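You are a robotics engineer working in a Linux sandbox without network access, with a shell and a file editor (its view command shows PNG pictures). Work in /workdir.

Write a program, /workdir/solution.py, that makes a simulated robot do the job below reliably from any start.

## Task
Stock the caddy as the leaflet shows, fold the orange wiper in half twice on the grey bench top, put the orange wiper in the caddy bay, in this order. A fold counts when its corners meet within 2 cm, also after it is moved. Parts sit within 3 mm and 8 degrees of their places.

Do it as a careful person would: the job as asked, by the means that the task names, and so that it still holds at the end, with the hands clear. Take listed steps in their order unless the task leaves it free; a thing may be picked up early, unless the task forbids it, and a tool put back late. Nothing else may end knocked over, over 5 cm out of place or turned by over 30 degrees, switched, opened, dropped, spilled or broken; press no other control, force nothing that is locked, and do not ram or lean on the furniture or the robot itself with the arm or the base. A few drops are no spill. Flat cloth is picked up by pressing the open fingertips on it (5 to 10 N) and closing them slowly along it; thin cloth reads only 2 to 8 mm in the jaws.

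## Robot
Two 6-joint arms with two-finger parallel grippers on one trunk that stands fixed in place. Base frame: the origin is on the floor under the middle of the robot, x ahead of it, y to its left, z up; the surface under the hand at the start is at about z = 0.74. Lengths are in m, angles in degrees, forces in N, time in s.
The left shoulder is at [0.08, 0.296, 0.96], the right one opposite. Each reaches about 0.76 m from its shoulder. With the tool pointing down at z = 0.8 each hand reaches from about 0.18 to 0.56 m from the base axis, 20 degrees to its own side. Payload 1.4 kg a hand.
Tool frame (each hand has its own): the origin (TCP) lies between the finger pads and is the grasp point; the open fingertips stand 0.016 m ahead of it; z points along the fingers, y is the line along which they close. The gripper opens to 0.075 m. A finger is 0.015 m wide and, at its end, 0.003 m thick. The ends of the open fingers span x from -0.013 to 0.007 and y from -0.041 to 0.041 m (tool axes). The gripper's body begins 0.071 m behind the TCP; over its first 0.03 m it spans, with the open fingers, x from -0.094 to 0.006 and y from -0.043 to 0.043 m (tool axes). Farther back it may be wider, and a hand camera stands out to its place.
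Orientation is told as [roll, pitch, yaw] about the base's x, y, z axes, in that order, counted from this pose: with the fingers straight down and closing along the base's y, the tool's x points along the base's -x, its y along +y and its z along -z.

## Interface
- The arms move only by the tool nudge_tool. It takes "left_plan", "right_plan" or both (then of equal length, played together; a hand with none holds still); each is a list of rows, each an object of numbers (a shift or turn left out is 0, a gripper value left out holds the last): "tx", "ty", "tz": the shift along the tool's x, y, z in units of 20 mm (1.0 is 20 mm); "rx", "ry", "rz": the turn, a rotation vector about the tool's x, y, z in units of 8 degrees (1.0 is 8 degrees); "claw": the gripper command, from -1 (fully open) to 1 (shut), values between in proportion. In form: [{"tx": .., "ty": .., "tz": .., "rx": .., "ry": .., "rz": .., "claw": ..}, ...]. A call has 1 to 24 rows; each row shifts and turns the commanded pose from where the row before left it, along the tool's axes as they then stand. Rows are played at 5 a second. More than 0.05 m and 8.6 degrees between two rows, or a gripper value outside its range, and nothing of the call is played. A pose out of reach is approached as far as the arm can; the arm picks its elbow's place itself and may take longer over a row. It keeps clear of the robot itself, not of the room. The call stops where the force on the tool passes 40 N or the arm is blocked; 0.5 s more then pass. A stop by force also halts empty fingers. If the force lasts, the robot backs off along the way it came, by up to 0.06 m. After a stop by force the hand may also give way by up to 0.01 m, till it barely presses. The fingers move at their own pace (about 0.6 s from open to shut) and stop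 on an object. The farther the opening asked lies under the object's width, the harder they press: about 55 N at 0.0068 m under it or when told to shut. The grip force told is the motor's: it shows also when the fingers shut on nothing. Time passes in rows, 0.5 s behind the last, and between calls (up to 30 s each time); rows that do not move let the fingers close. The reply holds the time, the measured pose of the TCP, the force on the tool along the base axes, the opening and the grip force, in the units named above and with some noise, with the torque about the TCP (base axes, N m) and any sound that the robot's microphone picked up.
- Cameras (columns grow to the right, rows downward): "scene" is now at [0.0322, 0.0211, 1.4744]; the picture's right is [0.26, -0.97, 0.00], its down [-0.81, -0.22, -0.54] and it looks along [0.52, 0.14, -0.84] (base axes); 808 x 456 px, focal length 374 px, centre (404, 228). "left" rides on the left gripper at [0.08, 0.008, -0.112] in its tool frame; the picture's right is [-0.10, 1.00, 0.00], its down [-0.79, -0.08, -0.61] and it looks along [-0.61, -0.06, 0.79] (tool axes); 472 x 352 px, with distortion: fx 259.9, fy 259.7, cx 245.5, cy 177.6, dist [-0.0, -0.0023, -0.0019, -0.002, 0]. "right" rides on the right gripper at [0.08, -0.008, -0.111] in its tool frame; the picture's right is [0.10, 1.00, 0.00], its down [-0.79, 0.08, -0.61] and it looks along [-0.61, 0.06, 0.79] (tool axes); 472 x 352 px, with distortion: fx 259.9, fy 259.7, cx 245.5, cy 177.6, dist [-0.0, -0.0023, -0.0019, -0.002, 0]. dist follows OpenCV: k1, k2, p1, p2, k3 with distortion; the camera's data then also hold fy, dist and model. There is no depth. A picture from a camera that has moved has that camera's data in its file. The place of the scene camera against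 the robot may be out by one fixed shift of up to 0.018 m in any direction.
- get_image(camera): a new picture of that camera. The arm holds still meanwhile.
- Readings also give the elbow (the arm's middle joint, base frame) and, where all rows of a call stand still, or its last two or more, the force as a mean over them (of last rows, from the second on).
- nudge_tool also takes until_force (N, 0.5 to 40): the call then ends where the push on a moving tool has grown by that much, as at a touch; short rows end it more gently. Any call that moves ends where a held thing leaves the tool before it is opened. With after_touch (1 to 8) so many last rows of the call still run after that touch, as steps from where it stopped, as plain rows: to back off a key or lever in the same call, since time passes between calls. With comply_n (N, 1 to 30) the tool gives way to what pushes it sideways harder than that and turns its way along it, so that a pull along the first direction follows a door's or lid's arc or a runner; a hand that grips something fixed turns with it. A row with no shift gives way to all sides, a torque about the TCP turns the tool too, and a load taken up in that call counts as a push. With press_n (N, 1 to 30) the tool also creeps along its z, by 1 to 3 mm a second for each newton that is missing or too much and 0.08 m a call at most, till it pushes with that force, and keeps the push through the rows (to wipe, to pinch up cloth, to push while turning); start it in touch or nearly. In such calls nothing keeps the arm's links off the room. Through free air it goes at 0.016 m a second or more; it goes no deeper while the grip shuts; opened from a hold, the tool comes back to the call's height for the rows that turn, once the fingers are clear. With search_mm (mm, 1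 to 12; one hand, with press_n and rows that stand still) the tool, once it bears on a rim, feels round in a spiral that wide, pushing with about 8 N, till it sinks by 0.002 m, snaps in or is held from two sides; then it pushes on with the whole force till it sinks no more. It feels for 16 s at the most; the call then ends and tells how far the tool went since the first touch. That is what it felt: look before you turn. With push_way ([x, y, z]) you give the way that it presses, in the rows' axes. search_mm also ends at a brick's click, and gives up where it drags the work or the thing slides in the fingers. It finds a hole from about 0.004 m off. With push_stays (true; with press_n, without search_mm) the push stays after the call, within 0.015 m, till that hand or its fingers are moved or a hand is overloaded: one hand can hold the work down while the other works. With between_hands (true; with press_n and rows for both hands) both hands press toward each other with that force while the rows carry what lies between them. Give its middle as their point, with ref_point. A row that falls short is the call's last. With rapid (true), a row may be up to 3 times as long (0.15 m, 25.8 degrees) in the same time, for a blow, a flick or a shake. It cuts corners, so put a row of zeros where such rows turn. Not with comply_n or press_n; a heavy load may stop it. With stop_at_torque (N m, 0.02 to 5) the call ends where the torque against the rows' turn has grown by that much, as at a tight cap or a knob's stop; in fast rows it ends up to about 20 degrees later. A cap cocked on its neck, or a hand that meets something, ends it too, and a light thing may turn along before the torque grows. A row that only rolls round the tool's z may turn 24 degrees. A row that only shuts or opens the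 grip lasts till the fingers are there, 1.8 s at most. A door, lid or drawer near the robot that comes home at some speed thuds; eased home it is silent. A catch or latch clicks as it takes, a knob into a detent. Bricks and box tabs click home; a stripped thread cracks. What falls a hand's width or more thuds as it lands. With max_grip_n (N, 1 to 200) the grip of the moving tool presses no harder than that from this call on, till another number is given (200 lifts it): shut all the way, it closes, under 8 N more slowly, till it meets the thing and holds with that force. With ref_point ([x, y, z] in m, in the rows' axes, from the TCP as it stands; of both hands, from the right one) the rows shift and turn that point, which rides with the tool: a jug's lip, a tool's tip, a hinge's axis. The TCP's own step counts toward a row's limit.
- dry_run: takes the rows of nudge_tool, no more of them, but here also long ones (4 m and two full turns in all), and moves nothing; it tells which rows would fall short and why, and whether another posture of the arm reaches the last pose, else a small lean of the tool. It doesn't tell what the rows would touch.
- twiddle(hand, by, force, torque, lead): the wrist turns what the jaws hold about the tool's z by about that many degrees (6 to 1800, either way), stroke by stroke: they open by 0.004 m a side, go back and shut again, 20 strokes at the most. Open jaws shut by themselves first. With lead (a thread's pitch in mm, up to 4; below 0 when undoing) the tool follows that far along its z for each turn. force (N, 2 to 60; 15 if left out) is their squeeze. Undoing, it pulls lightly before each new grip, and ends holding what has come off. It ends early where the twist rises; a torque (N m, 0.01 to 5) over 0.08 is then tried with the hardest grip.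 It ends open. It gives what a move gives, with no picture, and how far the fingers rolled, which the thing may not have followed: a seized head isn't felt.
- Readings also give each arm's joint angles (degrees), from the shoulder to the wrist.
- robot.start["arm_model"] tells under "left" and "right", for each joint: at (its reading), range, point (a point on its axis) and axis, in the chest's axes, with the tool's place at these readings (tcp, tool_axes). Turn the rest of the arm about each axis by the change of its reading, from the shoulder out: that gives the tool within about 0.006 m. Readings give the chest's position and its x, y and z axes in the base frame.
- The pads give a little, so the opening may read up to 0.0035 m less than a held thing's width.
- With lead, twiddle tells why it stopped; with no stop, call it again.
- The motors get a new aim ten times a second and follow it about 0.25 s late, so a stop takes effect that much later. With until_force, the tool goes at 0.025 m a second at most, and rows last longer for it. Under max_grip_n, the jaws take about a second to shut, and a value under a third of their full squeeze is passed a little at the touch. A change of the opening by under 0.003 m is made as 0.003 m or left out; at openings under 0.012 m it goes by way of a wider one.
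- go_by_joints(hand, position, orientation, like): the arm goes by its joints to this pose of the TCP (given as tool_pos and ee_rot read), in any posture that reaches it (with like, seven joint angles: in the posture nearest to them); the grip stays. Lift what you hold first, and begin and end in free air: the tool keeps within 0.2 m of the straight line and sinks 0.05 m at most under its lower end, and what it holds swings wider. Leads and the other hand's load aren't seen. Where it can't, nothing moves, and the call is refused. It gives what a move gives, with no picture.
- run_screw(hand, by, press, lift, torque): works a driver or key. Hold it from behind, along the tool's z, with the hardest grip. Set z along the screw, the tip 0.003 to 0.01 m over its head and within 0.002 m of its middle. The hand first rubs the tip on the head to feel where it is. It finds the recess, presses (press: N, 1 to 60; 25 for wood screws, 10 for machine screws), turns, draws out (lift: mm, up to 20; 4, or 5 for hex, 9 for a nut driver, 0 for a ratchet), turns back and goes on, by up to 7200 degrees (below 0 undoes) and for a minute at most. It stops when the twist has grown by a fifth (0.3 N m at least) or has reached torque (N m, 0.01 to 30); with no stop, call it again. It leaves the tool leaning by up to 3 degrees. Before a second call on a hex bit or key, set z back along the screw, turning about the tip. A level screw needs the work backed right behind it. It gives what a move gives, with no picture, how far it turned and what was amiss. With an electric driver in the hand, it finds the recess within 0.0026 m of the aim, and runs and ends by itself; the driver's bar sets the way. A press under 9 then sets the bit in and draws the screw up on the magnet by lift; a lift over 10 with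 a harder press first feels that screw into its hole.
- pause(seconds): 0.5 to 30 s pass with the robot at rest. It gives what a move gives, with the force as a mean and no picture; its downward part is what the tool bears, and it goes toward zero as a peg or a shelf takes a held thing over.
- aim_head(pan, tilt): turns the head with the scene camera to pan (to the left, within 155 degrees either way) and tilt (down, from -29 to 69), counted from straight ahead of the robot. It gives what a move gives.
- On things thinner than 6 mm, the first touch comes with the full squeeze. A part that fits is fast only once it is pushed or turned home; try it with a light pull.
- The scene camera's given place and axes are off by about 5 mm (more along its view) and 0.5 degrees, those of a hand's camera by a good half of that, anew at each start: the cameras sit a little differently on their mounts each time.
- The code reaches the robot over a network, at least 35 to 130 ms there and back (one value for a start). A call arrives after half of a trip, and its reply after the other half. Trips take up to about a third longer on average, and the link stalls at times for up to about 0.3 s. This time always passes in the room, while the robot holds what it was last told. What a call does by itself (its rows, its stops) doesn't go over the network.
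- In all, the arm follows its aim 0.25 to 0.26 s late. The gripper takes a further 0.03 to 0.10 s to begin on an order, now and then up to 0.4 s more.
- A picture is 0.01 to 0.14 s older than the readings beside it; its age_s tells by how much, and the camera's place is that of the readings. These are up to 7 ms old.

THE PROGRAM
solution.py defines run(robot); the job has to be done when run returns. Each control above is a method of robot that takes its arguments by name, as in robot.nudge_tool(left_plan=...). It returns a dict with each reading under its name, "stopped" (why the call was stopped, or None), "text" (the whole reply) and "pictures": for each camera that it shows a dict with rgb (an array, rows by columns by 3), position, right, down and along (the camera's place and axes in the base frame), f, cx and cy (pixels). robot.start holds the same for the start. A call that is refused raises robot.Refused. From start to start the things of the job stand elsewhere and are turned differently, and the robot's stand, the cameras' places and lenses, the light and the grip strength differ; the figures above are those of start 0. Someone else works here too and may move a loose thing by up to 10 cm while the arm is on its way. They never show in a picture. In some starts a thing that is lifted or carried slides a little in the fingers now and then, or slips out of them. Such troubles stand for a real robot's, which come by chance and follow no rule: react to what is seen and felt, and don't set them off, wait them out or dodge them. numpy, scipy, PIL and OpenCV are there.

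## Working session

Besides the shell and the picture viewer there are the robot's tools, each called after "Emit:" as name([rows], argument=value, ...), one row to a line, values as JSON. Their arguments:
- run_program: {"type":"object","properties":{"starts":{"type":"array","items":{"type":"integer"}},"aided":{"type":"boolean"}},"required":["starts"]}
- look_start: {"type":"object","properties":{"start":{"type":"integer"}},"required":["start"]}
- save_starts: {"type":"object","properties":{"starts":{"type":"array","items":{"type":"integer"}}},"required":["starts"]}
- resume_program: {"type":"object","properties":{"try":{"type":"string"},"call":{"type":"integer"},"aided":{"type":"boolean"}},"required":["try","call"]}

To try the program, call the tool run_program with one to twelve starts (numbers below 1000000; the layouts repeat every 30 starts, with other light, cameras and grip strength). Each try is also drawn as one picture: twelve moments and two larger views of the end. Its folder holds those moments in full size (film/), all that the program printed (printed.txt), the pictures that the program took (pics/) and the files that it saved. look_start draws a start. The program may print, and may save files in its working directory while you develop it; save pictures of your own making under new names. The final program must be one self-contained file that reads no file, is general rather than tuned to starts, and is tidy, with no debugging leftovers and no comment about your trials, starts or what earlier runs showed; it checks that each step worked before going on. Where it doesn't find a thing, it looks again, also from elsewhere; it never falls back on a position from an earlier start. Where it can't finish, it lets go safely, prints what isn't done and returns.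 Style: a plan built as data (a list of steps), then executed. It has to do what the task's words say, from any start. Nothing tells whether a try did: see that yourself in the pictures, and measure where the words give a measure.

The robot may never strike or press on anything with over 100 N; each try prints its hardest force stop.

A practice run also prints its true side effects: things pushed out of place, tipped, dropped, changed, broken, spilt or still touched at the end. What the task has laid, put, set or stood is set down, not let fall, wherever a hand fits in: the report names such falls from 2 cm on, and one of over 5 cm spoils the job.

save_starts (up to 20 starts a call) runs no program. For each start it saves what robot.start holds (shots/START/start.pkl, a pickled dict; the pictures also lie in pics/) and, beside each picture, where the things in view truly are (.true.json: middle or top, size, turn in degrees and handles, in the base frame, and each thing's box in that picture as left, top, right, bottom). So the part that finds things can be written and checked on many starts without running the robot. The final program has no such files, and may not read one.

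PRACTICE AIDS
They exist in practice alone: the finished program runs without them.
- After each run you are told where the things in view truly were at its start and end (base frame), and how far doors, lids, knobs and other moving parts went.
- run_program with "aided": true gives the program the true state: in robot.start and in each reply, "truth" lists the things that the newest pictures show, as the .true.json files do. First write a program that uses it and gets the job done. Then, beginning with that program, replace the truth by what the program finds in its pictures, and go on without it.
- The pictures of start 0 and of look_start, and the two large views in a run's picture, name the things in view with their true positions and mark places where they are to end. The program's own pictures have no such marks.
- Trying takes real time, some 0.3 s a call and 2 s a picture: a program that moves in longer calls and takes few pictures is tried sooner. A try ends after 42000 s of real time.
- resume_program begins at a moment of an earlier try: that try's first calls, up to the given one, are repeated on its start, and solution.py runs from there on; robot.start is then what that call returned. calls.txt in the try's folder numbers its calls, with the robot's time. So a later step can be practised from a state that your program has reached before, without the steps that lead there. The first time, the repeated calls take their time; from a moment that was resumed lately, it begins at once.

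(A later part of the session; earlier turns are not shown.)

```bash
cd /workdir/runs; for d in 170_*; do grep -E "ST |APART|BEHIND|RESULT|\] closed \[" $d/log.txt | sed -E 's/^\[[0-9]+s (c[0-9]+) t[0-9.]+\]/\1/' | awk -v d=${d#170_} '/ST patted L/{last=$0} /RESULT align True/{p=1; print "==",d,last; next} p{print} /RESULT (stow|fold2 False)/{p=0}' | grep -v -E "ST stage|ST taking|ST down|RESULT|ST fold2 L" | awk '/ST patted/{print; skip=1; next} skip&&/ST (fold2|stow)/{skip=0; next} /^c[0-9]+ closed/{o=$3; next} /BEHIND/{print $0,o; next} {print}' | sed -E 's/ true .*//; s/^c[0-9]+ //; s/ST //' | cut -c1-110; done
```

```text
== start0 c253 patted L (7,2,4) R (11,23,-3)
BEHIND 61 0.0 [ 1.  1. 44. 40.] [0.0025]
patted (-18,-15,0) (-5,-7,12) (-21,-20,5) all 29
APART 68 tip (26,23) low (29,16) toperr (-11,3)
== start1 c183 patted L (8,5,3) R (4,2,1)
BEHIND 48 0.0 [11. 13. 40. 30.] [0.0023]
patted (1,-2,2) (2,8,3) (4,-4,6) all 13
APART 55 tip (-3,11) low (-1,2) toperr (2,2)
BEHIND 58 0.0 [24. 30. 34. 69.] [0.0061]
closed (-1,1,6) (3,-1,10) (1,-2,45) all 45
stow (5,-4,14) (-2,4,15) (-1,-1,29) all 29
patted (6,-2,3) (-6,5,0) (1,4,4) all 14
APART 66 tip (-10,-8) low False toperr (-3,1)
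== start10 c149 patted L (3,-10,-1) R (-1,9,4)
BEHIND 41 0.0 [ 5.  5. 52. 24.] [0.0027]
patted (3,-6,2) (-15,-8,5) (-8,-4,5) all 18
APART 48 tip (-9,-5) low (11,13) toperr (3,-1)
BEHIND 51 0.0 [32. 32. 37. 40.] [0.0067]
closed (3,1,0) (-11,1,5) (-7,4,8) all 15
stow (-1,0,1) (-17,12,6) (-17,18,16) all 29
patted (2,-2,-7) (-13,14,-4) (-16,24,2) all 33
APART 59 tip (-1,-1) low False toperr (3,-0)
== start10 c443 patted L (1,-2,1) R (0,9,8)
BEHIND 118 0.0 [ 5.  6. 49. 26.] [0.0025]
patted (-5,-3,1) (-6,9,-1) (8,-2,6) all 19
APART 125 tip (-20,9) low (-8,2) toperr (3,-1)
BEHIND 128 0.0 [23. 28. 40. 43.] [0.0065]
closed (-3,6,5) (-4,5,17) (4,7,20) all 22
stow (-7,0,1) (-13,6,6) (0,12,21) all 24
patted (-7,3,1) (-14,7,0) (0,11,10) all 18
== start15 c483 patted L (-8,-5,0) R (2,1,5)
BEHIND 127 0.0 [ 1.  1. 47. 39.] [0.0026]
patted (-9,-3,0) (-21,2,4) (-16,-20,12) all 28
APART 134 tip (-6,22) low (12,21) toperr (3,-3)
BEHIND 137 0.0 [22. 23. 33. 53.] [0.0046]
closed (-7,1,1) (-19,12,11) (-13,4,31) all 34
stow (-7,0,0) (-21,12,2) (-18,-5,28) all 34
patted (-7,4,0) (-20,17,0) (-20,0,14) all 26
APART 145 tip (-3,17) low False toperr (2,-2)
== start2 c189 patted L (-1,-2,15) R (-5,8,10)
BEHIND 54 0.0 [ 2. 17. 38. 23.] [0.0034]
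patted (-4,0,4) (-11,7,8) (8,-13,30) all 35
APART 61 tip (-13,19) low (-4,12) toperr (-3,2)
BEHIND 64 0.0 [20. 25. 37. 64.] [0.0068]
closed (1,11,5) (5,19,17) (3,9,44) all 45
stow (-1,9,2) (-2,26,2) (-6,23,16) all 29
patted (-6,11,4) (-8,26,2) (-8,26,12) all 30
APART 72 tip (-3,-0) low False toperr (1,-1)
== start2 c500 patted L (1,-3,2) R (-5,13,11)
BEHIND 138 0.0 [ 1.  3. 53. 17.] [0.0083]
patted L (4,0,2) R (11,241,3)
== start22 c403 patted L (-24,14,5) R (9,22,8)
BEHIND 114 0.0 [ 1.  6. 48. 37.] [0.003]
patted (-17,21,0) (-11,-3,5) (-18,23,4) all 29
APART 121 tip (-3,-2) low (-1,-5) toperr (1,-1)
BEHIND 124 0.0 [23. 30. 43. 40.] [0.0076]
closed (-4,5,7) (-8,7,20) (-4,5,17) all 23
stow (-1,21,0) (-8,16,6) (-1,36,16) all 39
patted (-6,20,1) (-8,18,3) (-3,31,6) all 32
APART 132 tip (-2,-1) low False toperr (1,-0)
== start25 c179 patted L (8,-5,10) R (2,10,4)
BEHIND 50 0.0 [ 7. 17. 44. 36.] [0.0027]
patted (3,-6,10) (19,11,6) (16,-16,14) all 28
APART 57 tip (-24,-13) low (-19,-11) toperr (9,28)
BEHIND 60 0.0 [33. 29. 23. 60.] [0.0062]
closed (0,10,-4) (6,-2,-10) (11,3,27) all 38
stow (-2,13,3) (15,30,-3) (15,-12,35) all 57
patted (2,18,4) (23,37,-4) (19,-4,28) all 52
APART 68 tip (-40,-22) low False toperr (17,36)
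== start25 c406 patted L (10,-7,12) R (1,10,4)
BEHIND 112 0.0 [ 8. 20. 46. 40.] [0.0024]
patted (8,3,9) (-6,-6,9) (-6,-12,13) all 21
APART 119 tip (2,8) low (13,9) toperr (3,3)
BEHIND 122 0.0 [30. 39. 44. 71.] [0.0049]
closed (3,-6,9) (-7,9,14) (-7,-11,41) all 43
stow (13,1,12) (-2,11,17) (-2,4,32) all 32
patted (11,8,3) (-6,9,6) (-8,8,14) all 22
APART 130 tip (1,1) low False toperr (-2,1)
== start3 c174 patted L (-5,1,8) R (-9,5,-2)
BEHIND 48 0.0 [ 1.  9. 36. 32.] [0.0024]
patted (-4,1,6) (-2,-7,12) (3,-15,11) all 19
APART 55 tip (-4,6) low (1,4) toperr (-2,10)
BEHIND 58 0.0 [21. 38. 38. 42.] [0.0048]
closed (-10,7,17) (-8,9,17) (-2,7,21) all 22
stow (-7,11,19) (-8,16,16) (-1,12,24) all 27
patted (-5,20,4) (-7,22,5) (3,21,5) all 24
APART 66 tip (-11,0) low False toperr (2,1)
== start8 c293 patted L (-2,-2,-13) R (68,6,12)
BEHIND 82 0.0 [17.  4. 32. 34.] [0.0017]
patted (3,-4,-14) (63,-45,-10) (1,-7,-9) all 78
APART 89 tip (-2,-0) low (-3,-0) toperr (5,8)
BEHIND 92 0.0 [31. 40. 28. 57.] [0.0042]
closed (16,-11,9) (59,-18,-3) (-3,-18,26) all 68
stow (10,-7,3) (76,-25,5) (0,-21,14) all 80
patted (7,-8,3) (78,-26,7) (0,-21,15) all 83
== start9 c125 patted L (1,-2,2) R (-1,7,1)
BEHIND 37 0.0 [ 2.  4. 30. 20.] [0.0024]
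patted (1,-2,2) (-7,-11,8) (-5,-18,9) all 21
APART 44 tip (4,15) low (4,14) toperr (-0,2)
BEHIND 47 0.0 [19. 44. 53. 58.] [0.0066]
closed (-2,-1,25) (-9,5,34) (-13,4,39) all 41
stow (-2,0,2) (-9,4,13) (-9,3,16) all 19
patted (-3,-1,1) (-10,2,4) (-10,1,6) all 12
APART 55 tip (1,1) low False toperr (-1,-1)
== start9 c404 patted L (0,2,5) R (4,7,6)
BEHIND 113 0.0 [ 1.  6. 49. 46.] [0.0027]
patted (3,5,3) (1,-1,5) (-2,-11,10) all 18
APART 120 tip (3,5) low (-0,1) toperr (2,10)
BEHIND 123 0.0 [26. 35. 43. 68.] [0.0051]
closed (4,-1,9) (3,4,17) (5,6,42) all 43
stow (3,14,0) (-1,16,8) (0,14,23) all 27
patted (6,12,0) (1,11,1) (-3,4,9) all 15
APART 131 tip (2,6) low False toperr (0,-0)
```

```bash
cd /workdir/dev; grep -l -i "astride\|gathers_near" e*.py; cat e7.py | head -50; cd ../runs; for d in 15[7-9]_* 16[0-6]_*; do echo -n "$d: "; grep -E "ST (closed|down|stow|pat)" $d/log.txt | sed -E 's/^\[[0-9]+s (c[0-9]+) t[0-9.]+\] ST//' | tail -3 | tr '\n' '|'; echo; done; grep -n "" 169_start0/calls.txt | sed -n '176,179p' | cut -c1-120; wc -l 169_start0/calls.txt
```

```text
e7.py
def astride(rig,room,o,depth=0.028,lean=-20,opening=0.04,drift=0.008,weight=4.5,end=0.0,way=None,bay=True,down=0.008):
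    edge=side_edge(o,'left'); ahead=unit(edge.along+edge.inward); across=np.cross(UP,ahead)
    pinch=Pinch(at_height(edge.corners['left']+(depth-0.008)*ahead,BENCH_Z),across,min(2*depth+0.016,0.074),drift*ahead,ahead,weight=weight)
    holds=choose_holds(room,{'left':[pinch]},rig.arms['right'].balls); hover_over(rig,room,holds,0.04)
    seen=sight_corner(rig,'left',edge); ST('taking')
    hold=close_on(rig,{'left':holds['left'].moved(pose_of(seen.middle-edge.middle))})['left']; rig.look('left'); ST('stage closed'); dbg('ST z',np.round(1e3*(W('_')[_D.ids,2]-BENCH_Z)))
    corner = at_height(carry(room.caddy, BAY_MIDDLE + [-HALF_SIDE / 2, HALF_SIDE / 2, 0]), BAY_Z); h=heading_of(room.caddy[:3,0])-45
    st=np.array(way or [(0.18,0.215),(0.18,0.165),(0.165,0.14),(0.135,0.115),(0.105,0.09),(0.075,0.065),(0.045,0.04),(0.02,0.022),(0.0,down)])
    track=corner+(st+[depth-0.008+drift+end,0])@[level(h),UP]
    carry_wiper(rig,room,{'left':track[0]},{'left':tool_axes(h,lean)}); rig.look('left'); ST('stage hang')
    lead_wiper(rig,room,{'left':track[1:6]},{'left':tool_axes(h,lean)},step=0.02); rig.look('left'); ST('stage')
    lead_wiper(rig,room,{'left':track[6:]},{'left':tool_axes(h,0)},step=0.02); rig.look('left'); ST('stage down')
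    rig.shift({'left':0*UP},jaws={'left':opening},rest=2); rig.look('left'); ST('stage open'); rig.shift({'left':0.05*UP},step=0.012)
def run(robot):
    k,ids=ARGS
    rig,caddy=dev_setup(robot,False); rig.look('scene'); room=dev_room(caddy,rig.arms); _D.ids=ids; _D.tag='start'
    astride(rig,room,look_over(rig,room),**k); _D.tag='stow'; o=look_over(rig,room); dbg('ST misfit',round(o.misfit(HALF_SIDE,HALF_SIDE),3),np.round(1e3*(carry(np.linalg.inv(room.caddy),o.frame)-BAY_MIDDLE)[:,:2]).tolist())
157_start0:  down (0,4,8) (2,14,9) (4,16,11) all 20| down (-1,1,14) (1,11,18) (4,13,25) all 28| down (4,11,15) (6,12,34) (6,14,38) all 41|
158_start0:  stow (8,-4,2) (13,10,10) (2,7,18) all 20| pat (0.018, 0.025, 0.025, 4.0, 0.0) (9,0,0) (9,9,6) (0,11,11) all 18| pat (0.018, 0.03, 0.0, 2.0, 0.008) (11,0,0) (6,11,5) (-1,12,9) all 19|
159_start0:  closed (-12,-12,6) (-13,-4,9) (-15,3,26) all 30| down (-10,-10,12) (-12,-1,12) (-16,10,28) all 34| stow (9,-2,0) (-7,6,7) (-10,0,11) all 22|
160_start0:  down (-1,-3,20) (-25,-4,22) (-31,-9,19) all 37| down (-2,-5,6) (-30,-9,29) (-33,-16,28) all 46| down (-21,-12,42) (-32,-6,33) (-37,-10,26) all 48|
161_start0:  stow (-8,-10,7) (-10,-9,8) (-8,-12,23) all 27|
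162_start0:  down (-4,-3,-9) (-6,8,-2) (-5,12,4) all 20| stow (-3,11,-5) (-9,17,-3) (-10,17,0) all 20| pat (0.018, 0.025, 0.025, 4.0, 0.0) (-3,14,-3) (-9,18,-3) (-11,19,-1) all 22|
163_start0:  down (-13,21,21) (-12,26,27) (-13,29,34) all 47| stow (-11,35,0) (-18,37,0) (-20,34,5) all 41| pat (0.018, 0.025, 0.025, 4.0, 0.0) (-22,32,0) (-30,35,2) (-29,35,5) all 46|
164_start0:  down (4,-5,8) (6,4,9) (5,6,12) all 14| stow (7,7,-2) (8,8,-1) (2,7,9) all 12| pat (0.018, 0.025, 0.025, 4.0, 0.0) (6,7,0) (2,11,0) (-5,4,4) all 12|
165_start0:  closed (5,-5,8) (5,-3,8) (6,10,25) all 28| down (4,-2,9) (4,-1,9) (4,16,22) all 27| stow (2,-4,9) (1,9,22) (-3,-4,27) all 27|
166_start0:  closed (4,2,-2) (3,9,7) (4,9,10) all 14| down (-26,-64,21) (-27,-72,30) (-28,-75,33) all 87| stow (-34,-68,11) (-41,-88,13) (-44,-92,10) all 102|
176:176 304.6 s nudge_tool
177:177 304.6 s get_image
178:178 306.5 s nudge_tool
179:179 306.6 s get_image
210 169_start0/calls.txt
```

```bash
cd /workdir/dev; cat > X.py <<'EOF'
"""X.py template 'args' RUN call : build an experiment for a resume; IDS are worked out from the log"""
import sys,re,subprocess,numpy as np
t,a,run,call=sys.argv[1:5]; ids=[1,2,3,0]
for l in open(f'../runs/{run}/log.txt'):
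    m=re.match(r'\[\d+s c(\d+) t[\d.]+\] wiper flat (\[\[.*?\]\])',l)
    if m and int(m[1])<=int(call):
        c=np.array(eval(m[2])); near=np.argsort(c[:,0])[:2]; far=np.argsort(c[:,0])[2:]; nl,nr=sorted(near,key=lambda k:-c[k,1]); fl,fr=sorted(far,key=lambda k:-c[k,1]); ids=[int(k) for k in (fl,nl,nr,fr)]
open('cur.py','w').write(open(t).read().replace('ARGS',a).replace('IDS',str(ids)))
subprocess.run(['python3','build.py','cur.py',run.split('start')[1]])
EOF
cat > e11.py <<'EOF'
def astride(rig,room,o,depth=0.028,lean=-20,opening=0.05,drift=0.008,weight=4.5,end=0.0,way=None,down=0.008,press=0,endlean=0):
    edge=side_edge(Outline(o.view,z=room.floor(o.middle)+0.002),'left'); ahead=unit(edge.along+edge.inward); across=np.cross(UP,ahead)
    pinch=Pinch(at_height(edge.corners['left']+(depth-0.008)*ahead,room.floor(o.middle)),across,min(2*depth+0.016,0.074),drift*ahead,ahead,weight=weight)
    holds=choose_holds(room,{'left':[pinch]},rig.arms['right'].balls); hover_over(rig,room,holds,0.04)
    seen=sight_corner(rig,'left',edge); ST('taking')
    hold=close_on(rig,{'left':holds['left'].moved(pose_of(seen.middle-edge.middle))})['left']; rig.look('left'); ST('stage closed'); dbg('ST z',np.round(1e3*(W('_')[_D.ids,2]-BENCH_Z)))
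    corner = at_height(carry(room.caddy, BAY_MIDDLE + [-HALF_SIDE / 2, HALF_SIDE / 2, 0]), BAY_Z); h=heading_of(room.caddy[:3,0])-45
    st=np.array(way or [(0.18,0.215),(0.18,0.165),(0.165,0.14),(0.135,0.115),(0.105,0.09),(0.075,0.065),(0.045,0.04),(0.02,0.022),(0.0,down)])
    track=corner+(st+[depth-0.008+drift+end,0])@[level(h),UP]
    carry_wiper(rig,room,{'left':track[0]},{'left':tool_axes(h,lean)}); rig.look('left'); ST('stage hang')
    lead_wiper(rig,room,{'left':track[1:6]},{'left':tool_axes(h,lean)},step=0.02)
    lead_wiper(rig,room,{'left':track[6:]},{'left':tool_axes(h,endlean)},step=0.02); rig.look('left'); ST('stage down')
    rig.shift({'left':0*UP},jaws={'left':opening},rest=2); rig.look('left'); ST('stage open'); rig.shift({'left':0.05*UP},step=0.012)
def run(robot):
    k=ARGS
    rig,caddy=dev_setup(robot,False); rig.look('scene'); room=dev_room(caddy,rig.arms); _D.ids=IDS; _D.tag='start'
    astride(rig,room,look_over(rig,room),**k); _D.tag='stow'; o=look_over(rig,room)
    pat_corners(rig,room,o,['left'],4); o=look_over(rig,room); corners_apart(rig,room,o)
    dbg('ST misfit',round(o.misfit(HALF_SIDE,HALF_SIDE),3),np.round(1e3*(carry(np.linalg.inv(room.caddy),o.frame)-BAY_MIDDLE)[:,:2]).tolist())
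EOF
python3 X.py e11.py '{}' 169_start0 177
```

```text
(no output)
```

Emit:
resume_program(try="169_start0", call=177, aided=true)

```text
start 0: the program ran to its end; ended at 305 s after 0 calls; force stops 0; side effects: none; picture: runs/171_start0/film.png
truly, at the start (base frame, m): spirit bottle middle [0.304, 0.44, 0.778], turned 89.0 degrees; grease pot middle [0.709, 0.355, 0.764], turned -65.0 degrees; polish bottle middle [0.298, 0.344, 0.774], turned 88.0 degrees; swab tube middle [0.407, 0.429, 0.78], turned 78.0 degrees; brass brush middle [0.587, 0.288, 0.781], turned -69.0 degrees; go gauge middle [0.465, 0.403, 0.773], turned -94.0 degrees; loupe middle [0.537, 0.34, 0.761], turned -34.0 degrees; no-go gauge middle [0.393, 0.343, 0.773], turned -64.0 degrees; bristle brush middle [0.352, 0.333, 0.781], turned -68.0 degrees; orange wiper middle [0.424, -0.151, 0.764], its own corners [[0.425, -0.152, 0.741], [0.429, -0.251, 0.747], [0.478, -0.137, 0.753], [0.371, -0.069, 0.741]], 18% lying open; grey bench top top [0.598, -0.06, 0.74], turned -90.0 degrees; caddy bay top [0.398, 0.155, 0.744], turned -90.0 degrees; care caddy middle [0.448, 0.155, 0.752], turned -90.0 degrees
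truly, at the end (base frame, m): spirit bottle middle [0.304, 0.44, 0.778], turned 89.0 degrees; grease pot middle [0.709, 0.355, 0.764], turned -65.0 degrees; orange wiper middle [0.347, -0.074, 0.747], its own corners [[0.285, -0.002, 0.743], [0.288, 0.005, 0.742], [0.294, 0.01, 0.742], [0.293, 0.002, 0.744]], 27% lying open; caddy bay top [0.398, 0.155, 0.744], turned -90.0 degrees; care caddy middle [0.448, 0.155, 0.752], turned -90.0 degrees
```

```bash
cd /workdir/dev; ./D.sh; ls ../runs/171_start0/v*; cat full.py | head -12
```

```text
== 171_start0 0 views
KeyError: 'scene'
import sys,glob,pickle,numpy as np,cv2
from lib import *
# full.py cols scale RUN:n,n : whole pictures upright with true corners
cols=int(sys.argv[1]); S=float(sys.argv[2]); ims=[]
for a in sys.argv[3:]:
    R,ns=a.split(':'); fs=sorted(glob.glob(f'../runs/{R}v*.pkl' if R.endswith('/') else f'../runs/{R}/v*.pkl'))
    for n in ns.split(','):
        if int(n)>=len(fs): continue
        n=max(min(int(n),len(fs)-1),-len(fs)); v=load_view(fs[int(n)]); im=v.rgb; w=v.truth.get('orange wiper'); c=v.project(np.array(w['own_corners'])) if w else []
        if v.cam=='scene':
            m=v.project(np.array(w['centre'])).astype(int); im=cv2.resize(cv2.getRectSubPix(im,(236,176),tuple(map(float,m))),(472,352),interpolation=cv2.INTER_CUBIC); c=(c-m+[118,88])*2
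        else: im=im[::-1,::-1]; c=np.array([471,351])-c if w else []ls: cannot access '171_start0/v*.pkl': No such file or directory
ls: cannot access '../runs/171_start0/v*': No such file or directory
```

```bash
cd /workdir/dev; sed -i "s/if 'left' in robot.start.get('pictures',{}) else None/if {'left','scene'}<=set(robot.start.get('pictures',{})) else None/" dbg.py; python3 X.py e11.py '{}' 169_start0 177
```

```text
(no output)
```

Emit:
resume_program(try="169_start0", call=177, aided=true)

```text
start 0: the program ran to its end; ended at 369 s after 33 calls; force stops 0; side effects: none; picture: runs/172_start0/film.png
truly, at the start (base frame, m): spirit bottle middle [0.304, 0.44, 0.778], turned 89.0 degrees; grease pot middle [0.709, 0.355, 0.764], turned -65.0 degrees; polish bottle middle [0.298, 0.344, 0.774], turned 88.0 degrees; swab tube middle [0.407, 0.429, 0.78], turned 78.0 degrees; brass brush middle [0.587, 0.288, 0.781], turned -69.0 degrees; go gauge middle [0.465, 0.403, 0.773], turned -94.0 degrees; loupe middle [0.537, 0.34, 0.761], turned -34.0 degrees; no-go gauge middle [0.393, 0.343, 0.773], turned -64.0 degrees; bristle brush middle [0.352, 0.333, 0.781], turned -68.0 degrees; orange wiper middle [0.424, -0.151, 0.764], its own corners [[0.425, -0.152, 0.741], [0.429, -0.251, 0.747], [0.478, -0.137, 0.753], [0.371, -0.069, 0.741]], 18% lying open; grey bench top top [0.598, -0.06, 0.74], turned -90.0 degrees; caddy bay top [0.398, 0.155, 0.744], turned -90.0 degrees; care caddy middle [0.448, 0.155, 0.752], turned -90.0 degrees
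truly, at the end (base frame, m): oil bottle middle [0.612, 0.344, 0.784], turned -157.0 degrees; spirit bottle middle [0.304, 0.44, 0.778], turned 89.0 degrees; grease pot middle [0.709, 0.355, 0.764], turned -65.0 degrees; polish bottle middle [0.298, 0.344, 0.774], turned 88.0 degrees; swab tube middle [0.407, 0.429, 0.78], turned 78.0 degrees; go gauge middle [0.465, 0.403, 0.773], turned -94.0 degrees; loupe middle [0.537, 0.34, 0.761], turned -34.0 degrees; no-go gauge middle [0.393, 0.343, 0.773], turned -64.0 degrees; bristle brush middle [0.352, 0.333, 0.781], turned -68.0 degrees; orange wiper middle [0.407, 0.149, 0.755], its own corners [[0.337, 0.212, 0.753], [0.346, 0.203, 0.751], [0.351, 0.228, 0.751], [0.347, 0.218, 0.76]], 23% lying open; grey bench top top [0.598, -0.06, 0.74], turned -90.0 degrees; caddy bay top [0.398, 0.155, 0.744], turned -90.0 degrees; care caddy middle [0.448, 0.155, 0.752], turned -90.0 degrees; leaflet middle [0.758, 0.01, 0.873], turned -88.0 degrees
```

```bash
cd /workdir/dev; ./D.sh; python3 full.py 4 0.75 172_start0:2,4,5,6,7,8,10,12
```

```text
== 172_start0 12 views
c3 ST start (6,5,0) (5,-3,2) (-3,-7,1) all 15
c5 ST taking (6,5,0) (5,-3,2) (-3,-7,1) all 15
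c11 closed [0.006]
c12 ST stage closed (1,7,0) (1,-3,16) (-3,1,13) all 19
c12 ST z [27. 27. 43. 40.]
c14 ST stage hang (1,7,0) (0,-2,16) (-5,1,12) all 18
c17 ST stage down (0,7,1) (3,-3,16) (-2,0,13) all 18
c19 ST stage open (-2,13,5) (-1,4,13) (-4,2,9) all 14
c22 ST stow (-1,13,5) (0,3,13) (-3,2,9) all 14
c29 ST patted (5,25,0) (1,15,9) (-9,9,2) all 25
c31 ST stow (5,25,0) (1,15,9) (-9,9,2) all 25
c33 APART 11 tip (16,19) low False toperr (-1,-1) true (9,-9,-2) (14,16,-2) (10,6,7) all 25
c33 ST misfit 0.026 [[-58.0, -73.0], [103.0, -83.0], [60.0, 64.0], [-60.0, 71.0]]
```

View /workdir/view/v.png

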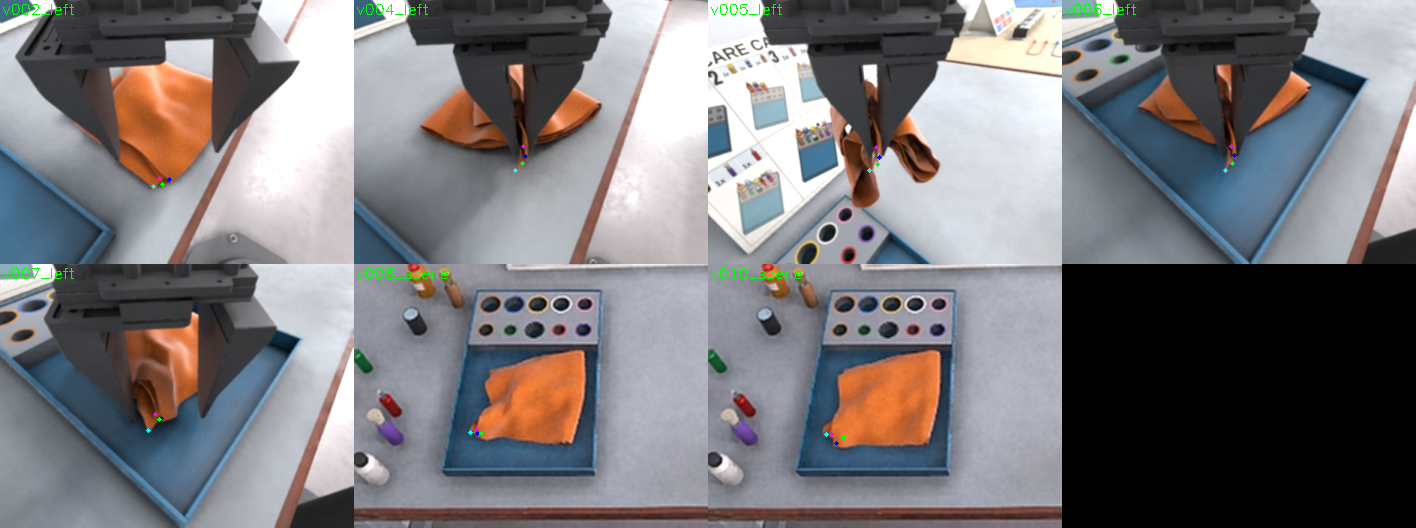

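```bash
cd /workdir/dev; python3 - <<'EOF'
from ed import *
between('./e11.py','def run(robot)',None,'''def poke(rig,room,o,d=0.04,weight=3.0,opening=0.0,spread=0.0):
    edge=side_edge(Outline(o.view,z=room.floor(o.middle)+0.004),'left'); ahead=unit(edge.along+edge.inward); tip=o.farthest(heading_of(-ahead))
    p=at_height(room.released+(d-0.028)*ahead,room.floor(o.middle)+0.006)
    holds=choose_holds(room,{'left':[Pinch(p,np.cross(UP,ahead),max(opening,0.001),facing=ahead)]},rig.arms['right'].balls); h=holds['left']
    hover_over(rig,room,holds,0.045); rig.look('left')
    m=touch_down(rig,{'left':h.pose()},{'left':weight})['left']
    if spread: rig.press({'left':[shifted(h.pose(),m)]*5},{'left':[-weight*UP]*5},{'left':line(opening,spread,5)})
    lift_off(rig,{'left':weight},0.04); rig.look('left'); ST(f'poke {d,weight,opening,spread}')
def run(robot):
    k,pokes=ARGS
    rig,caddy=dev_setup(robot,False); rig.look('scene'); room=dev_room(caddy,rig.arms); _D.ids=IDS; _D.tag='start'
    astride(rig,room,look_over(rig,room),**k); room.released=tips(rig)['left']; _D.tag='stow'; o=look_over(rig,room)
    dbg('ST misfit',round(o.misfit(HALF_SIDE,HALF_SIDE),3),np.round(1e3*(carry(np.linalg.inv(room.caddy),o.frame)-BAY_MIDDLE)[:,:2]).tolist())
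    for p in pokes: poke(rig,room,o,*p)
''')
EOF
python3 X.py e11.py '(dict(depth=0.024,end=-0.012),[(0.04,3.0)])' 170_start10 183
```

```text
(no output)
```

Emit:
resume_program(try="170_start10", call=183, aided=true)

```text
start 10: the program ran to its end; ended at 371 s after 32 calls; force stops 0; side effects: none; picture: runs/173_start10/film.png
truly, at the start (base frame, m): oil bottle middle [0.657, 0.218, 0.784], turned -141.0 degrees; spirit bottle middle [0.432, 0.379, 0.778], turned 60.0 degrees; grease pot middle [0.621, 0.282, 0.764], turned 175.0 degrees; polish bottle middle [0.462, 0.266, 0.774], turned -141.0 degrees; brass brush middle [0.516, 0.292, 0.781], turned -58.0 degrees; go gauge middle [0.35, 0.187, 0.773], turned -100.0 degrees; loupe middle [0.541, 0.198, 0.761], turned 136.0 degrees; no-go gauge middle [0.447, 0.313, 0.773], turned -69.0 degrees; bristle brush middle [0.448, 0.192, 0.781], turned -62.0 degrees; orange wiper middle [0.545, -0.233, 0.762], its own corners [[0.55, -0.249, 0.741], [0.5, -0.331, 0.749], [0.569, -0.22, 0.741], [0.552, -0.126, 0.741]], 21% lying open; grey bench top top [0.648, -0.16, 0.74], turned -90.0 degrees; caddy bay top [0.448, 0.055, 0.744], turned -90.0 degrees; care caddy middle [0.498, 0.055, 0.752], turned -90.0 degrees
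truly, at the end (base frame, m): polish bottle middle [0.462, 0.266, 0.774], turned -141.0 degrees; swab tube middle [0.716, 0.376, 0.78], turned 49.0 degrees; brass brush middle [0.516, 0.292, 0.781], turned -58.0 degrees; go gauge middle [0.35, 0.187, 0.773], turned -100.0 degrees; loupe middle [0.541, 0.198, 0.761], turned 136.0 degrees; bristle brush middle [0.448, 0.192, 0.781], turned -62.0 degrees; orange wiper middle [0.462, 0.048, 0.759], its own corners [[0.369, 0.126, 0.763], [0.443, -0.018, 0.745], [0.393, 0.121, 0.745], [0.376, 0.132, 0.745]], 27% lying open; grey bench top top [0.648, -0.16, 0.74], turned -90.0 degrees; caddy bay top [0.448, 0.055, 0.744], turned -90.0 degrees; care caddy middle [0.498, 0.055, 0.752], turned -90.0 degrees; leaflet middle [0.847, 0.124, 0.873], turned -88.0 degrees
```

```bash
cd /workdir/dev; ./D.sh; python3 X.py e11.py '(dict(depth=0.024,end=-0.012),[(0.04,3.0)])' 170_start3 209
```

```text
== 173_start10 11 views
c3 ST start (3,-6,2) (-15,-8,4) (-8,-4,5) all 18
c5 ST taking (3,-6,2) (-15,-8,4) (-8,-4,5) all 18
c13 closed [0.0047]
c14 ST stage closed (6,-4,8) (-3,5,5) (-1,-3,26) all 26
c14 ST z [16. 24. 21. 42.]
c16 ST stage hang L (35,21,193) R (4,2,-23)
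c19 ST stage down (-57,136,12) (-65,146,10) (-60,135,32) all 160
c21 ST stage open (-54,136,2) (-68,142,0) (-73,125,31) all 157
c24 ST stow (-54,136,2) (-68,142,0) (-73,127,32) all 157
c24 ST misfit 0.055 [[-4.0, -120.0], [123.0, -68.0], [81.0, 53.0], [-75.0, 68.0]]
c32 ST poke (0.04, 3.0, 0.0, 0.0) (-50,139,0) (-67,150,0) (-74,144,18) all 164
```

Emit:
resume_program(try="170_start3", call=209, aided=true)

```text
start 3: the program ran to its end; ended at 418 s after 30 calls; force stops 0; side effects: none; picture: runs/174_start3/film.png
truly, at the start (base frame, m): oil bottle middle [0.387, 0.395, 0.784], turned -43.0 degrees; spirit bottle middle [0.698, 0.391, 0.778], turned 142.0 degrees; grease pot middle [0.318, 0.297, 0.764], turned -92.0 degrees; polish bottle middle [0.565, 0.319, 0.774], turned 123.0 degrees; swab tube middle [0.467, 0.314, 0.78], turned 97.0 degrees; brass brush middle [0.62, 0.351, 0.781], turned -60.0 degrees; go gauge middle [0.36, 0.285, 0.773], turned -116.0 degrees; loupe middle [0.678, 0.327, 0.761], turned 93.0 degrees; no-go gauge middle [0.41, 0.291, 0.773], turned -69.0 degrees; bristle brush middle [0.571, 0.239, 0.781], turned -63.0 degrees; orange wiper middle [0.599, -0.229, 0.763], its own corners [[0.594, -0.241, 0.742], [0.592, -0.314, 0.741], [0.639, -0.219, 0.741], [0.57, -0.114, 0.741]], 22% lying open; grey bench top top [0.648, -0.11, 0.74], turned -90.0 degrees; caddy bay top [0.448, 0.105, 0.744], turned -90.0 degrees; care caddy middle [0.498, 0.105, 0.752], turned -90.0 degrees
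truly, at the end (base frame, m): oil bottle middle [0.387, 0.395, 0.784], turned -43.0 degrees; grease pot middle [0.318, 0.297, 0.764], turned -92.0 degrees; polish bottle middle [0.565, 0.319, 0.774], turned 123.0 degrees; swab tube middle [0.467, 0.314, 0.78], turned 97.0 degrees; go gauge middle [0.36, 0.285, 0.773], turned -116.0 degrees; no-go gauge middle [0.41, 0.291, 0.773], turned -69.0 degrees; bristle brush middle [0.571, 0.239, 0.781], turned -63.0 degrees; orange wiper middle [0.453, 0.107, 0.753], its own corners [[0.389, 0.182, 0.75], [0.395, 0.168, 0.745], [0.389, 0.167, 0.767], [0.389, 0.176, 0.756]], 24% lying open; grey bench top top [0.648, -0.11, 0.74], turned -90.0 degrees; caddy bay top [0.448, 0.105, 0.744], turned -90.0 degrees; care caddy middle [0.498, 0.105, 0.752], turned -90.0 degrees; leaflet middle [0.809, 0.056, 0.873], turned -97.0 degrees
```

```bash
cd /workdir/dev; ./D.sh; python3 full.py 6 0.6 173_start10:2,4,7,8,9,10 174_start3:2,4,7,8,9,10
```

```text
== 174_start3 11 views
c3 ST start (-4,1,6) (-2,-7,12) (3,-15,11) all 19
c5 ST taking (-4,1,6) (-2,-7,12) (3,-15,11) all 19
c13 closed [0.004]
c14 ST stage closed (-3,3,7) (0,-2,7) (9,-9,32) all 34
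c14 ST z [35. 42. 42. 67.]
c16 ST stage hang (-7,4,4) (-3,-1,7) (-3,-1,35) all 35
c19 ST stage down (-4,3,7) (-1,-2,7) (11,-10,32) all 35
c21 ST stage open (-9,5,18) (-9,-3,22) (-6,-10,35) all 37
c24 ST stow (-9,5,18) (-9,-3,22) (-6,-10,35) all 37
c24 ST misfit 0.026 [[-63.0, -62.0], [90.0, -75.0], [72.0, 76.0], [-47.0, 58.0]]
c30 ST poke (0.04, 3.0, 0.0, 0.0) (-6,14,5) (-6,8,11) (-6,-1,22) all 23
```

View /workdir/view/v.png

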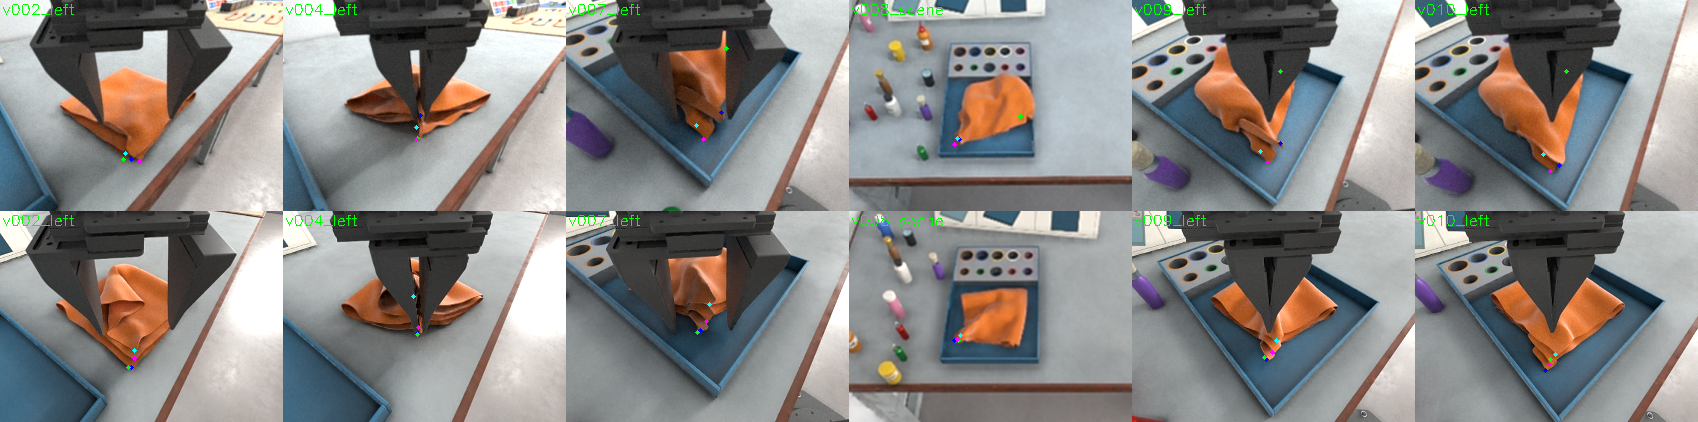

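```bash
cd /workdir/dev; ls; wc -l src/*; cat build.py
```

```text
B.sh
D.sh
FF.sh
L.sh
RR.sh
S.sh
SS.sh
V.sh
X.py
a1.py
an1.py
an2.py
build.py
c1.py
c10.py
c11.py
c12.py
c12lib.py
c13.py
c14.py
c14lib.py
c15.py
c16.py
c17.py
c18.py
c19.py
c2.py
c20.py
c21.py
c22.py
c23.py
c24.py
c25.py
c26.py
c27.py
c28.py
c29.py
c3.py
c30.py
c31.py
c32.py
c33.py
c34.py
c35.py
c36.py
c37.py
c38.py
c39.py
c4.py
c40.py
c41.py
c42.py
c43.py
c43lib.py
c44.py
c45t.py
c46t.py
c47t.py
c48t.py
c49.py
c5.py
c50t.py
c51t.py
c52.py
c53.py
c54.py
c6.py
c7.py
c8.py
c8lib.py
c9.py
cal.pkl
calcache.pkl
cat136.pkl
chk.py
crop.py
cu.py
cur.py
cyc.py
d1.py
d2.py
dbg.py
e.py
e1.py
e10.py
e11.py
e2.py
e3.py
e4.py
e5.py
e6.py
e7.py
e8.py
e9.py
ed.py
empty.py
explore.py
f1.py
f2.py
f3.py
f4.py
f5.py
feat0.pkl
feat1.pkl
fit1.py
fit2.py
fit3.py
fit4.py
fit5.py
full.py
g1.py
g2.py
geo0.py
hand0.py
heaps.py
held136.pkl
hyp0.pkl
hyp1.pkl
k1.py
k2.py
k3.py
k4.py
k5.py
keepD.pkl
kin.py
lib.py
loop.py
mix.py
mm.py
mock.py
mont.py
mv.py
none.py
old_62.py
old_62b.py
old_62e.py
old_64e.py
old_64f.py
old_64g.py
old_64h.py
old_66.py
old_66_folding.py
old_66b.py
old_66c.py
old_66d.py
old_66e.py
old_66f.py
old_66g.py
old_66h.py
old_66i.py
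old_66j.py
old_66k.py
old_66l.py
old_66m.py
old_66n.py
old_66o.py
old_66p.py
old_66q.py
old_66r.py
old_66s.py
old_arm.py
old_fold1.py
old_fold2.py
old_handling.py
old_wiper.py
old_wiper2.py
old_wiper3.py
p1.py
p1fit.py
parts0.py
parts1.py
plan.py
q1.py
q10.py
q11.py
q11a.txt
q2.py
q20.py
q21.py
q22.py
q23.py
q24.py
q3.py
q4.py
q5.py
q6.py
q7.py
q8.py
q9.py
r1.py
r10.py
r11.py
r12.py
r13.py
r14.py
r15.py
r2.py
r3.py
r4.py
r5.py
r6.py
r7.py
r8.py
r9.py
regrip.py
rooms.py
s1.py
s2.py
s3.py
sc.py
src
src_bak168
sv.py
t1.py
t2.py
t_f.py
t_far.py
t_h.py
t_l.py
t_r.py
t_reach.py
t_s.py
t_u.py
t_vp.py
tips0.py
top.py
trk.py
tu.py
vs.py
zz.py
   109 src/00_head.py
   307 src/10_arm.py
   105 src/20_view.py
   148 src/25_things.py
   286 src/30_deck.py
   167 src/35_parts.py
   198 src/40_room.py
   218 src/45_survey.py
   321 src/50_stocking.py
   162 src/60_wiper.py
   223 src/62_handling.py
   179 src/64_spreading.py
   420 src/66_folding.py
   113 src/90_run.py
  2956 total
#!/usr/bin/env python3
"""build.py [exp.py|dev|final] [start to use when resuming] : solution.py from src/ (+ dbg + experiment); also lib.py for offline use"""
import sys,glob,os,re,pickle
import numpy as np
os.chdir(os.path.dirname(os.path.abspath(__file__)))
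src=''.join(open(f).read() for f in sorted(glob.glob('src/*.py')))
cal=pickle.load(open('calcache.pkl','rb')) if os.path.exists('calcache.pkl') else {}
L=lambda a:np.round(a,6).tolist()
for f in sorted(glob.glob('../runs/*/s*_cal.pkl')):
    c=pickle.load(open(f,'rb'))
    if int(f.split('/')[2].split('_')[0])<=136:
        for a,b in c['arms'].values():
            if len(a)==12: a[8]-=0.001
    if c.get('sig') and len(c['arms']['left'][0])==12: cal[c['sig']]=dict(start=int(f.split('/')[2].split('start')[1]),caddy=L(c['caddy']),scene=L(c['scene']),arms={h:(L(a),L(b)) for h,(a,b) in c['arms'].items()})
pickle.dump(cal,open('calcache.pkl','wb'))
use=[s for s,c in cal.items() if len(sys.argv)>2 and c['start']==int(sys.argv[2])]
d=open('dbg.py').read()+f'\n_CAL={cal!r}\n_USE={use[0] if use else None}\n'
open('lib.py','w').write(src+'\n'+d+'\n_D.on=False\n')
if len(sys.argv)>1:
    if sys.argv[1]=='final':
        out=''.join(l for l in src.splitlines(True) if not l.rstrip().endswith('#dbg')).rstrip()+'\n'
    else:
        out=src+'\n'+d+'\n'+(open(sys.argv[1]).read() if sys.argv[1]!='dev' else '')+'\n_run=run\ndef run(robot):\n    try: _run(Rec(robot))\n    except Exception:\n        import traceback; dbg(traceback.format_exc()[-900:])\n'
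    compile(out,'solution.py','exec'); open('../solution.py','w').write(out)
```

```bash
cd /workdir/dev; cat src/90_run.py; cat plan.py
```

```text
# ---------------------------------------------------------------- the job


@dataclass
class Step:
    """A step of the job: how it is done, how its result is checked, and how the robot gets clear after trouble.

    A step that has spoilt the work goes back to the one named by back_to. When its tries are used up,
    the job goes on without it, unless it is vital.
    """

    name: str
    do: Callable
    check: Callable
    recover: Callable
    tries: int
    back_to: str = None
    vital: bool = False


def wiper_step(name, do, check, tries, **options):
    def act(rig, room):
        outline, room.wiper = room.wiper or look_over(rig, room), None
        do(rig, room, outline)

    def verify(rig, room):
        room.wiper = look_over(rig, room)
        return check(rig, room, room.wiper)

    return Step(name, act, verify, let_go, tries, **options)


def make_plan():
    spreading = "spread the wiper out"
    return [
        Step("find the parts", survey_room, lambda rig, room: not missing_kinds(room), regain_parts, tries=2),
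        *(Step(f"put the {kind.name} into its socket", partial(stock, kind), partial(is_seated, kind), regain_parts, tries=5) for kind in KINDS),
        Step("free the hands", free_hands, lambda rig, room: not room.held, regain_parts, tries=3),
        wiper_step(spreading, spread_wiper, lies_flat, tries=30, vital=True),
        wiper_step("fold the wiper in half", fold_first, partial(lies_halved, within=0.045), tries=6, back_to=spreading, vital=True),
        wiper_step("bring the corners together", match_corners, lies_halved, tries=6, back_to=spreading),
        wiper_step("fold the wiper in half again", fold_second, lies_stacked, tries=5, back_to=spreading),
        wiper_step("put the wiper into the bay", stow_wiper, lies_in_bay, tries=4, back_to=spreading),
    ]


def attempt(action, rig, room):
    """What an action gives, or the trouble that it ran into."""
    try:
        return action(rig, room)
    except (Trouble, rig.robot.Refused, ValueError) as trouble:
        dbg_trouble(trouble)  #dbg
        print(f"Trouble: {trouble}")
        return Trouble(trouble)


def holds_good(step, rig, room):
    result = attempt(step.check, rig, room)
    return bool(result) and not isinstance(result, Trouble)


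def execute(plan, rig, room):
    """Go through the plan, checking each step and repeating what has failed; tells the steps that are not done."""
    names, failures, undone, index = [step.name for step in plan], Counter(), set(), 0
    while index < len(plan):
        step = plan[index]
        dbg_step(step, rig, room)  #dbg
        broken_off = isinstance(attempt(step.do, rig, room), Trouble)
        if broken_off:
            attempt(step.recover, rig, room)
        if not broken_off and holds_good(step, rig, room):
            dbg_result(step, room, True)  #dbg
            undone.discard(step.name)
            index += 1
            continue
        dbg_result(step, room, False)  #dbg
        failures[step.name] += 1
        undone.add(step.name)
        if failures[step.name] >= step.tries:
            if step.vital:
                return [name for name in names if name in undone or name in names[index:]]
            index += 1
        elif step.back_to and not (broken_off and failures[step.name] % 2 and holds_good(plan[index - 1], rig, room)):
            index = names.index(step.back_to)
    return [name for name in names if name in undone]


def get_bearings(rig, _=None):
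    """Find the caddy and the room, and fit the arms and the scene camera to them."""
    rig.swing({hand: park_pose(hand) for hand in SIDE})
    rig.take(rig.robot.aim_head(pan=0, tilt=HEAD_TILT))
    view = rig.look("scene")
    room = find_room(view, rig.arms)
    caddy = calibrate(rig, room)
    _D.caddy = caddy  #dbg
    view = rig.look("scene")
    rig.scene_error = fit_scene_camera(view, caddy, find_room(view, rig.arms).caddy)
    dbg_save("cal", sig=start_sig(rig.robot), caddy=caddy, arms={h: (a.errors, a.camera_error) for h, a in rig.arms.items()}, scene=rig.scene_error)  #dbg
    return replace(find_room(rig.look("scene"), rig.arms), caddy=caddy)


def run(robot):
    rig, plan = Rig(robot), make_plan()
    undone = [step.name for step in plan]
    for _ in range(3):
        room = attempt(get_bearings, rig, None)
        if not isinstance(room, Trouble):
            undone = execute(plan, rig, room)
            attempt(free_hands, rig, room)
            break
    print("Not done: " + "; ".join(undone) if undone else "The job is done.")
real_run=run
APART=0.028
def layout_of(robot):
    return _CAL.get(start_sig(robot),{}).get('start')
def run(robot):
    n=layout_of(robot); parts,_D.until=ARGS
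    with suppress(TimeUp):
        if n is None: _D.until+=100; return real_run(robot)
        rig,caddy=dev_setup(robot); plan=make_plan()
        if n in parts: room=replace(find_room(rig.look('scene'),rig.arms),caddy=caddy)
        else: room=dev_room(caddy,rig.arms); plan=plan[-5:]
        while True:
            dbg('DONE',execute(plan,rig,room)); plan=plan[-5:]
```

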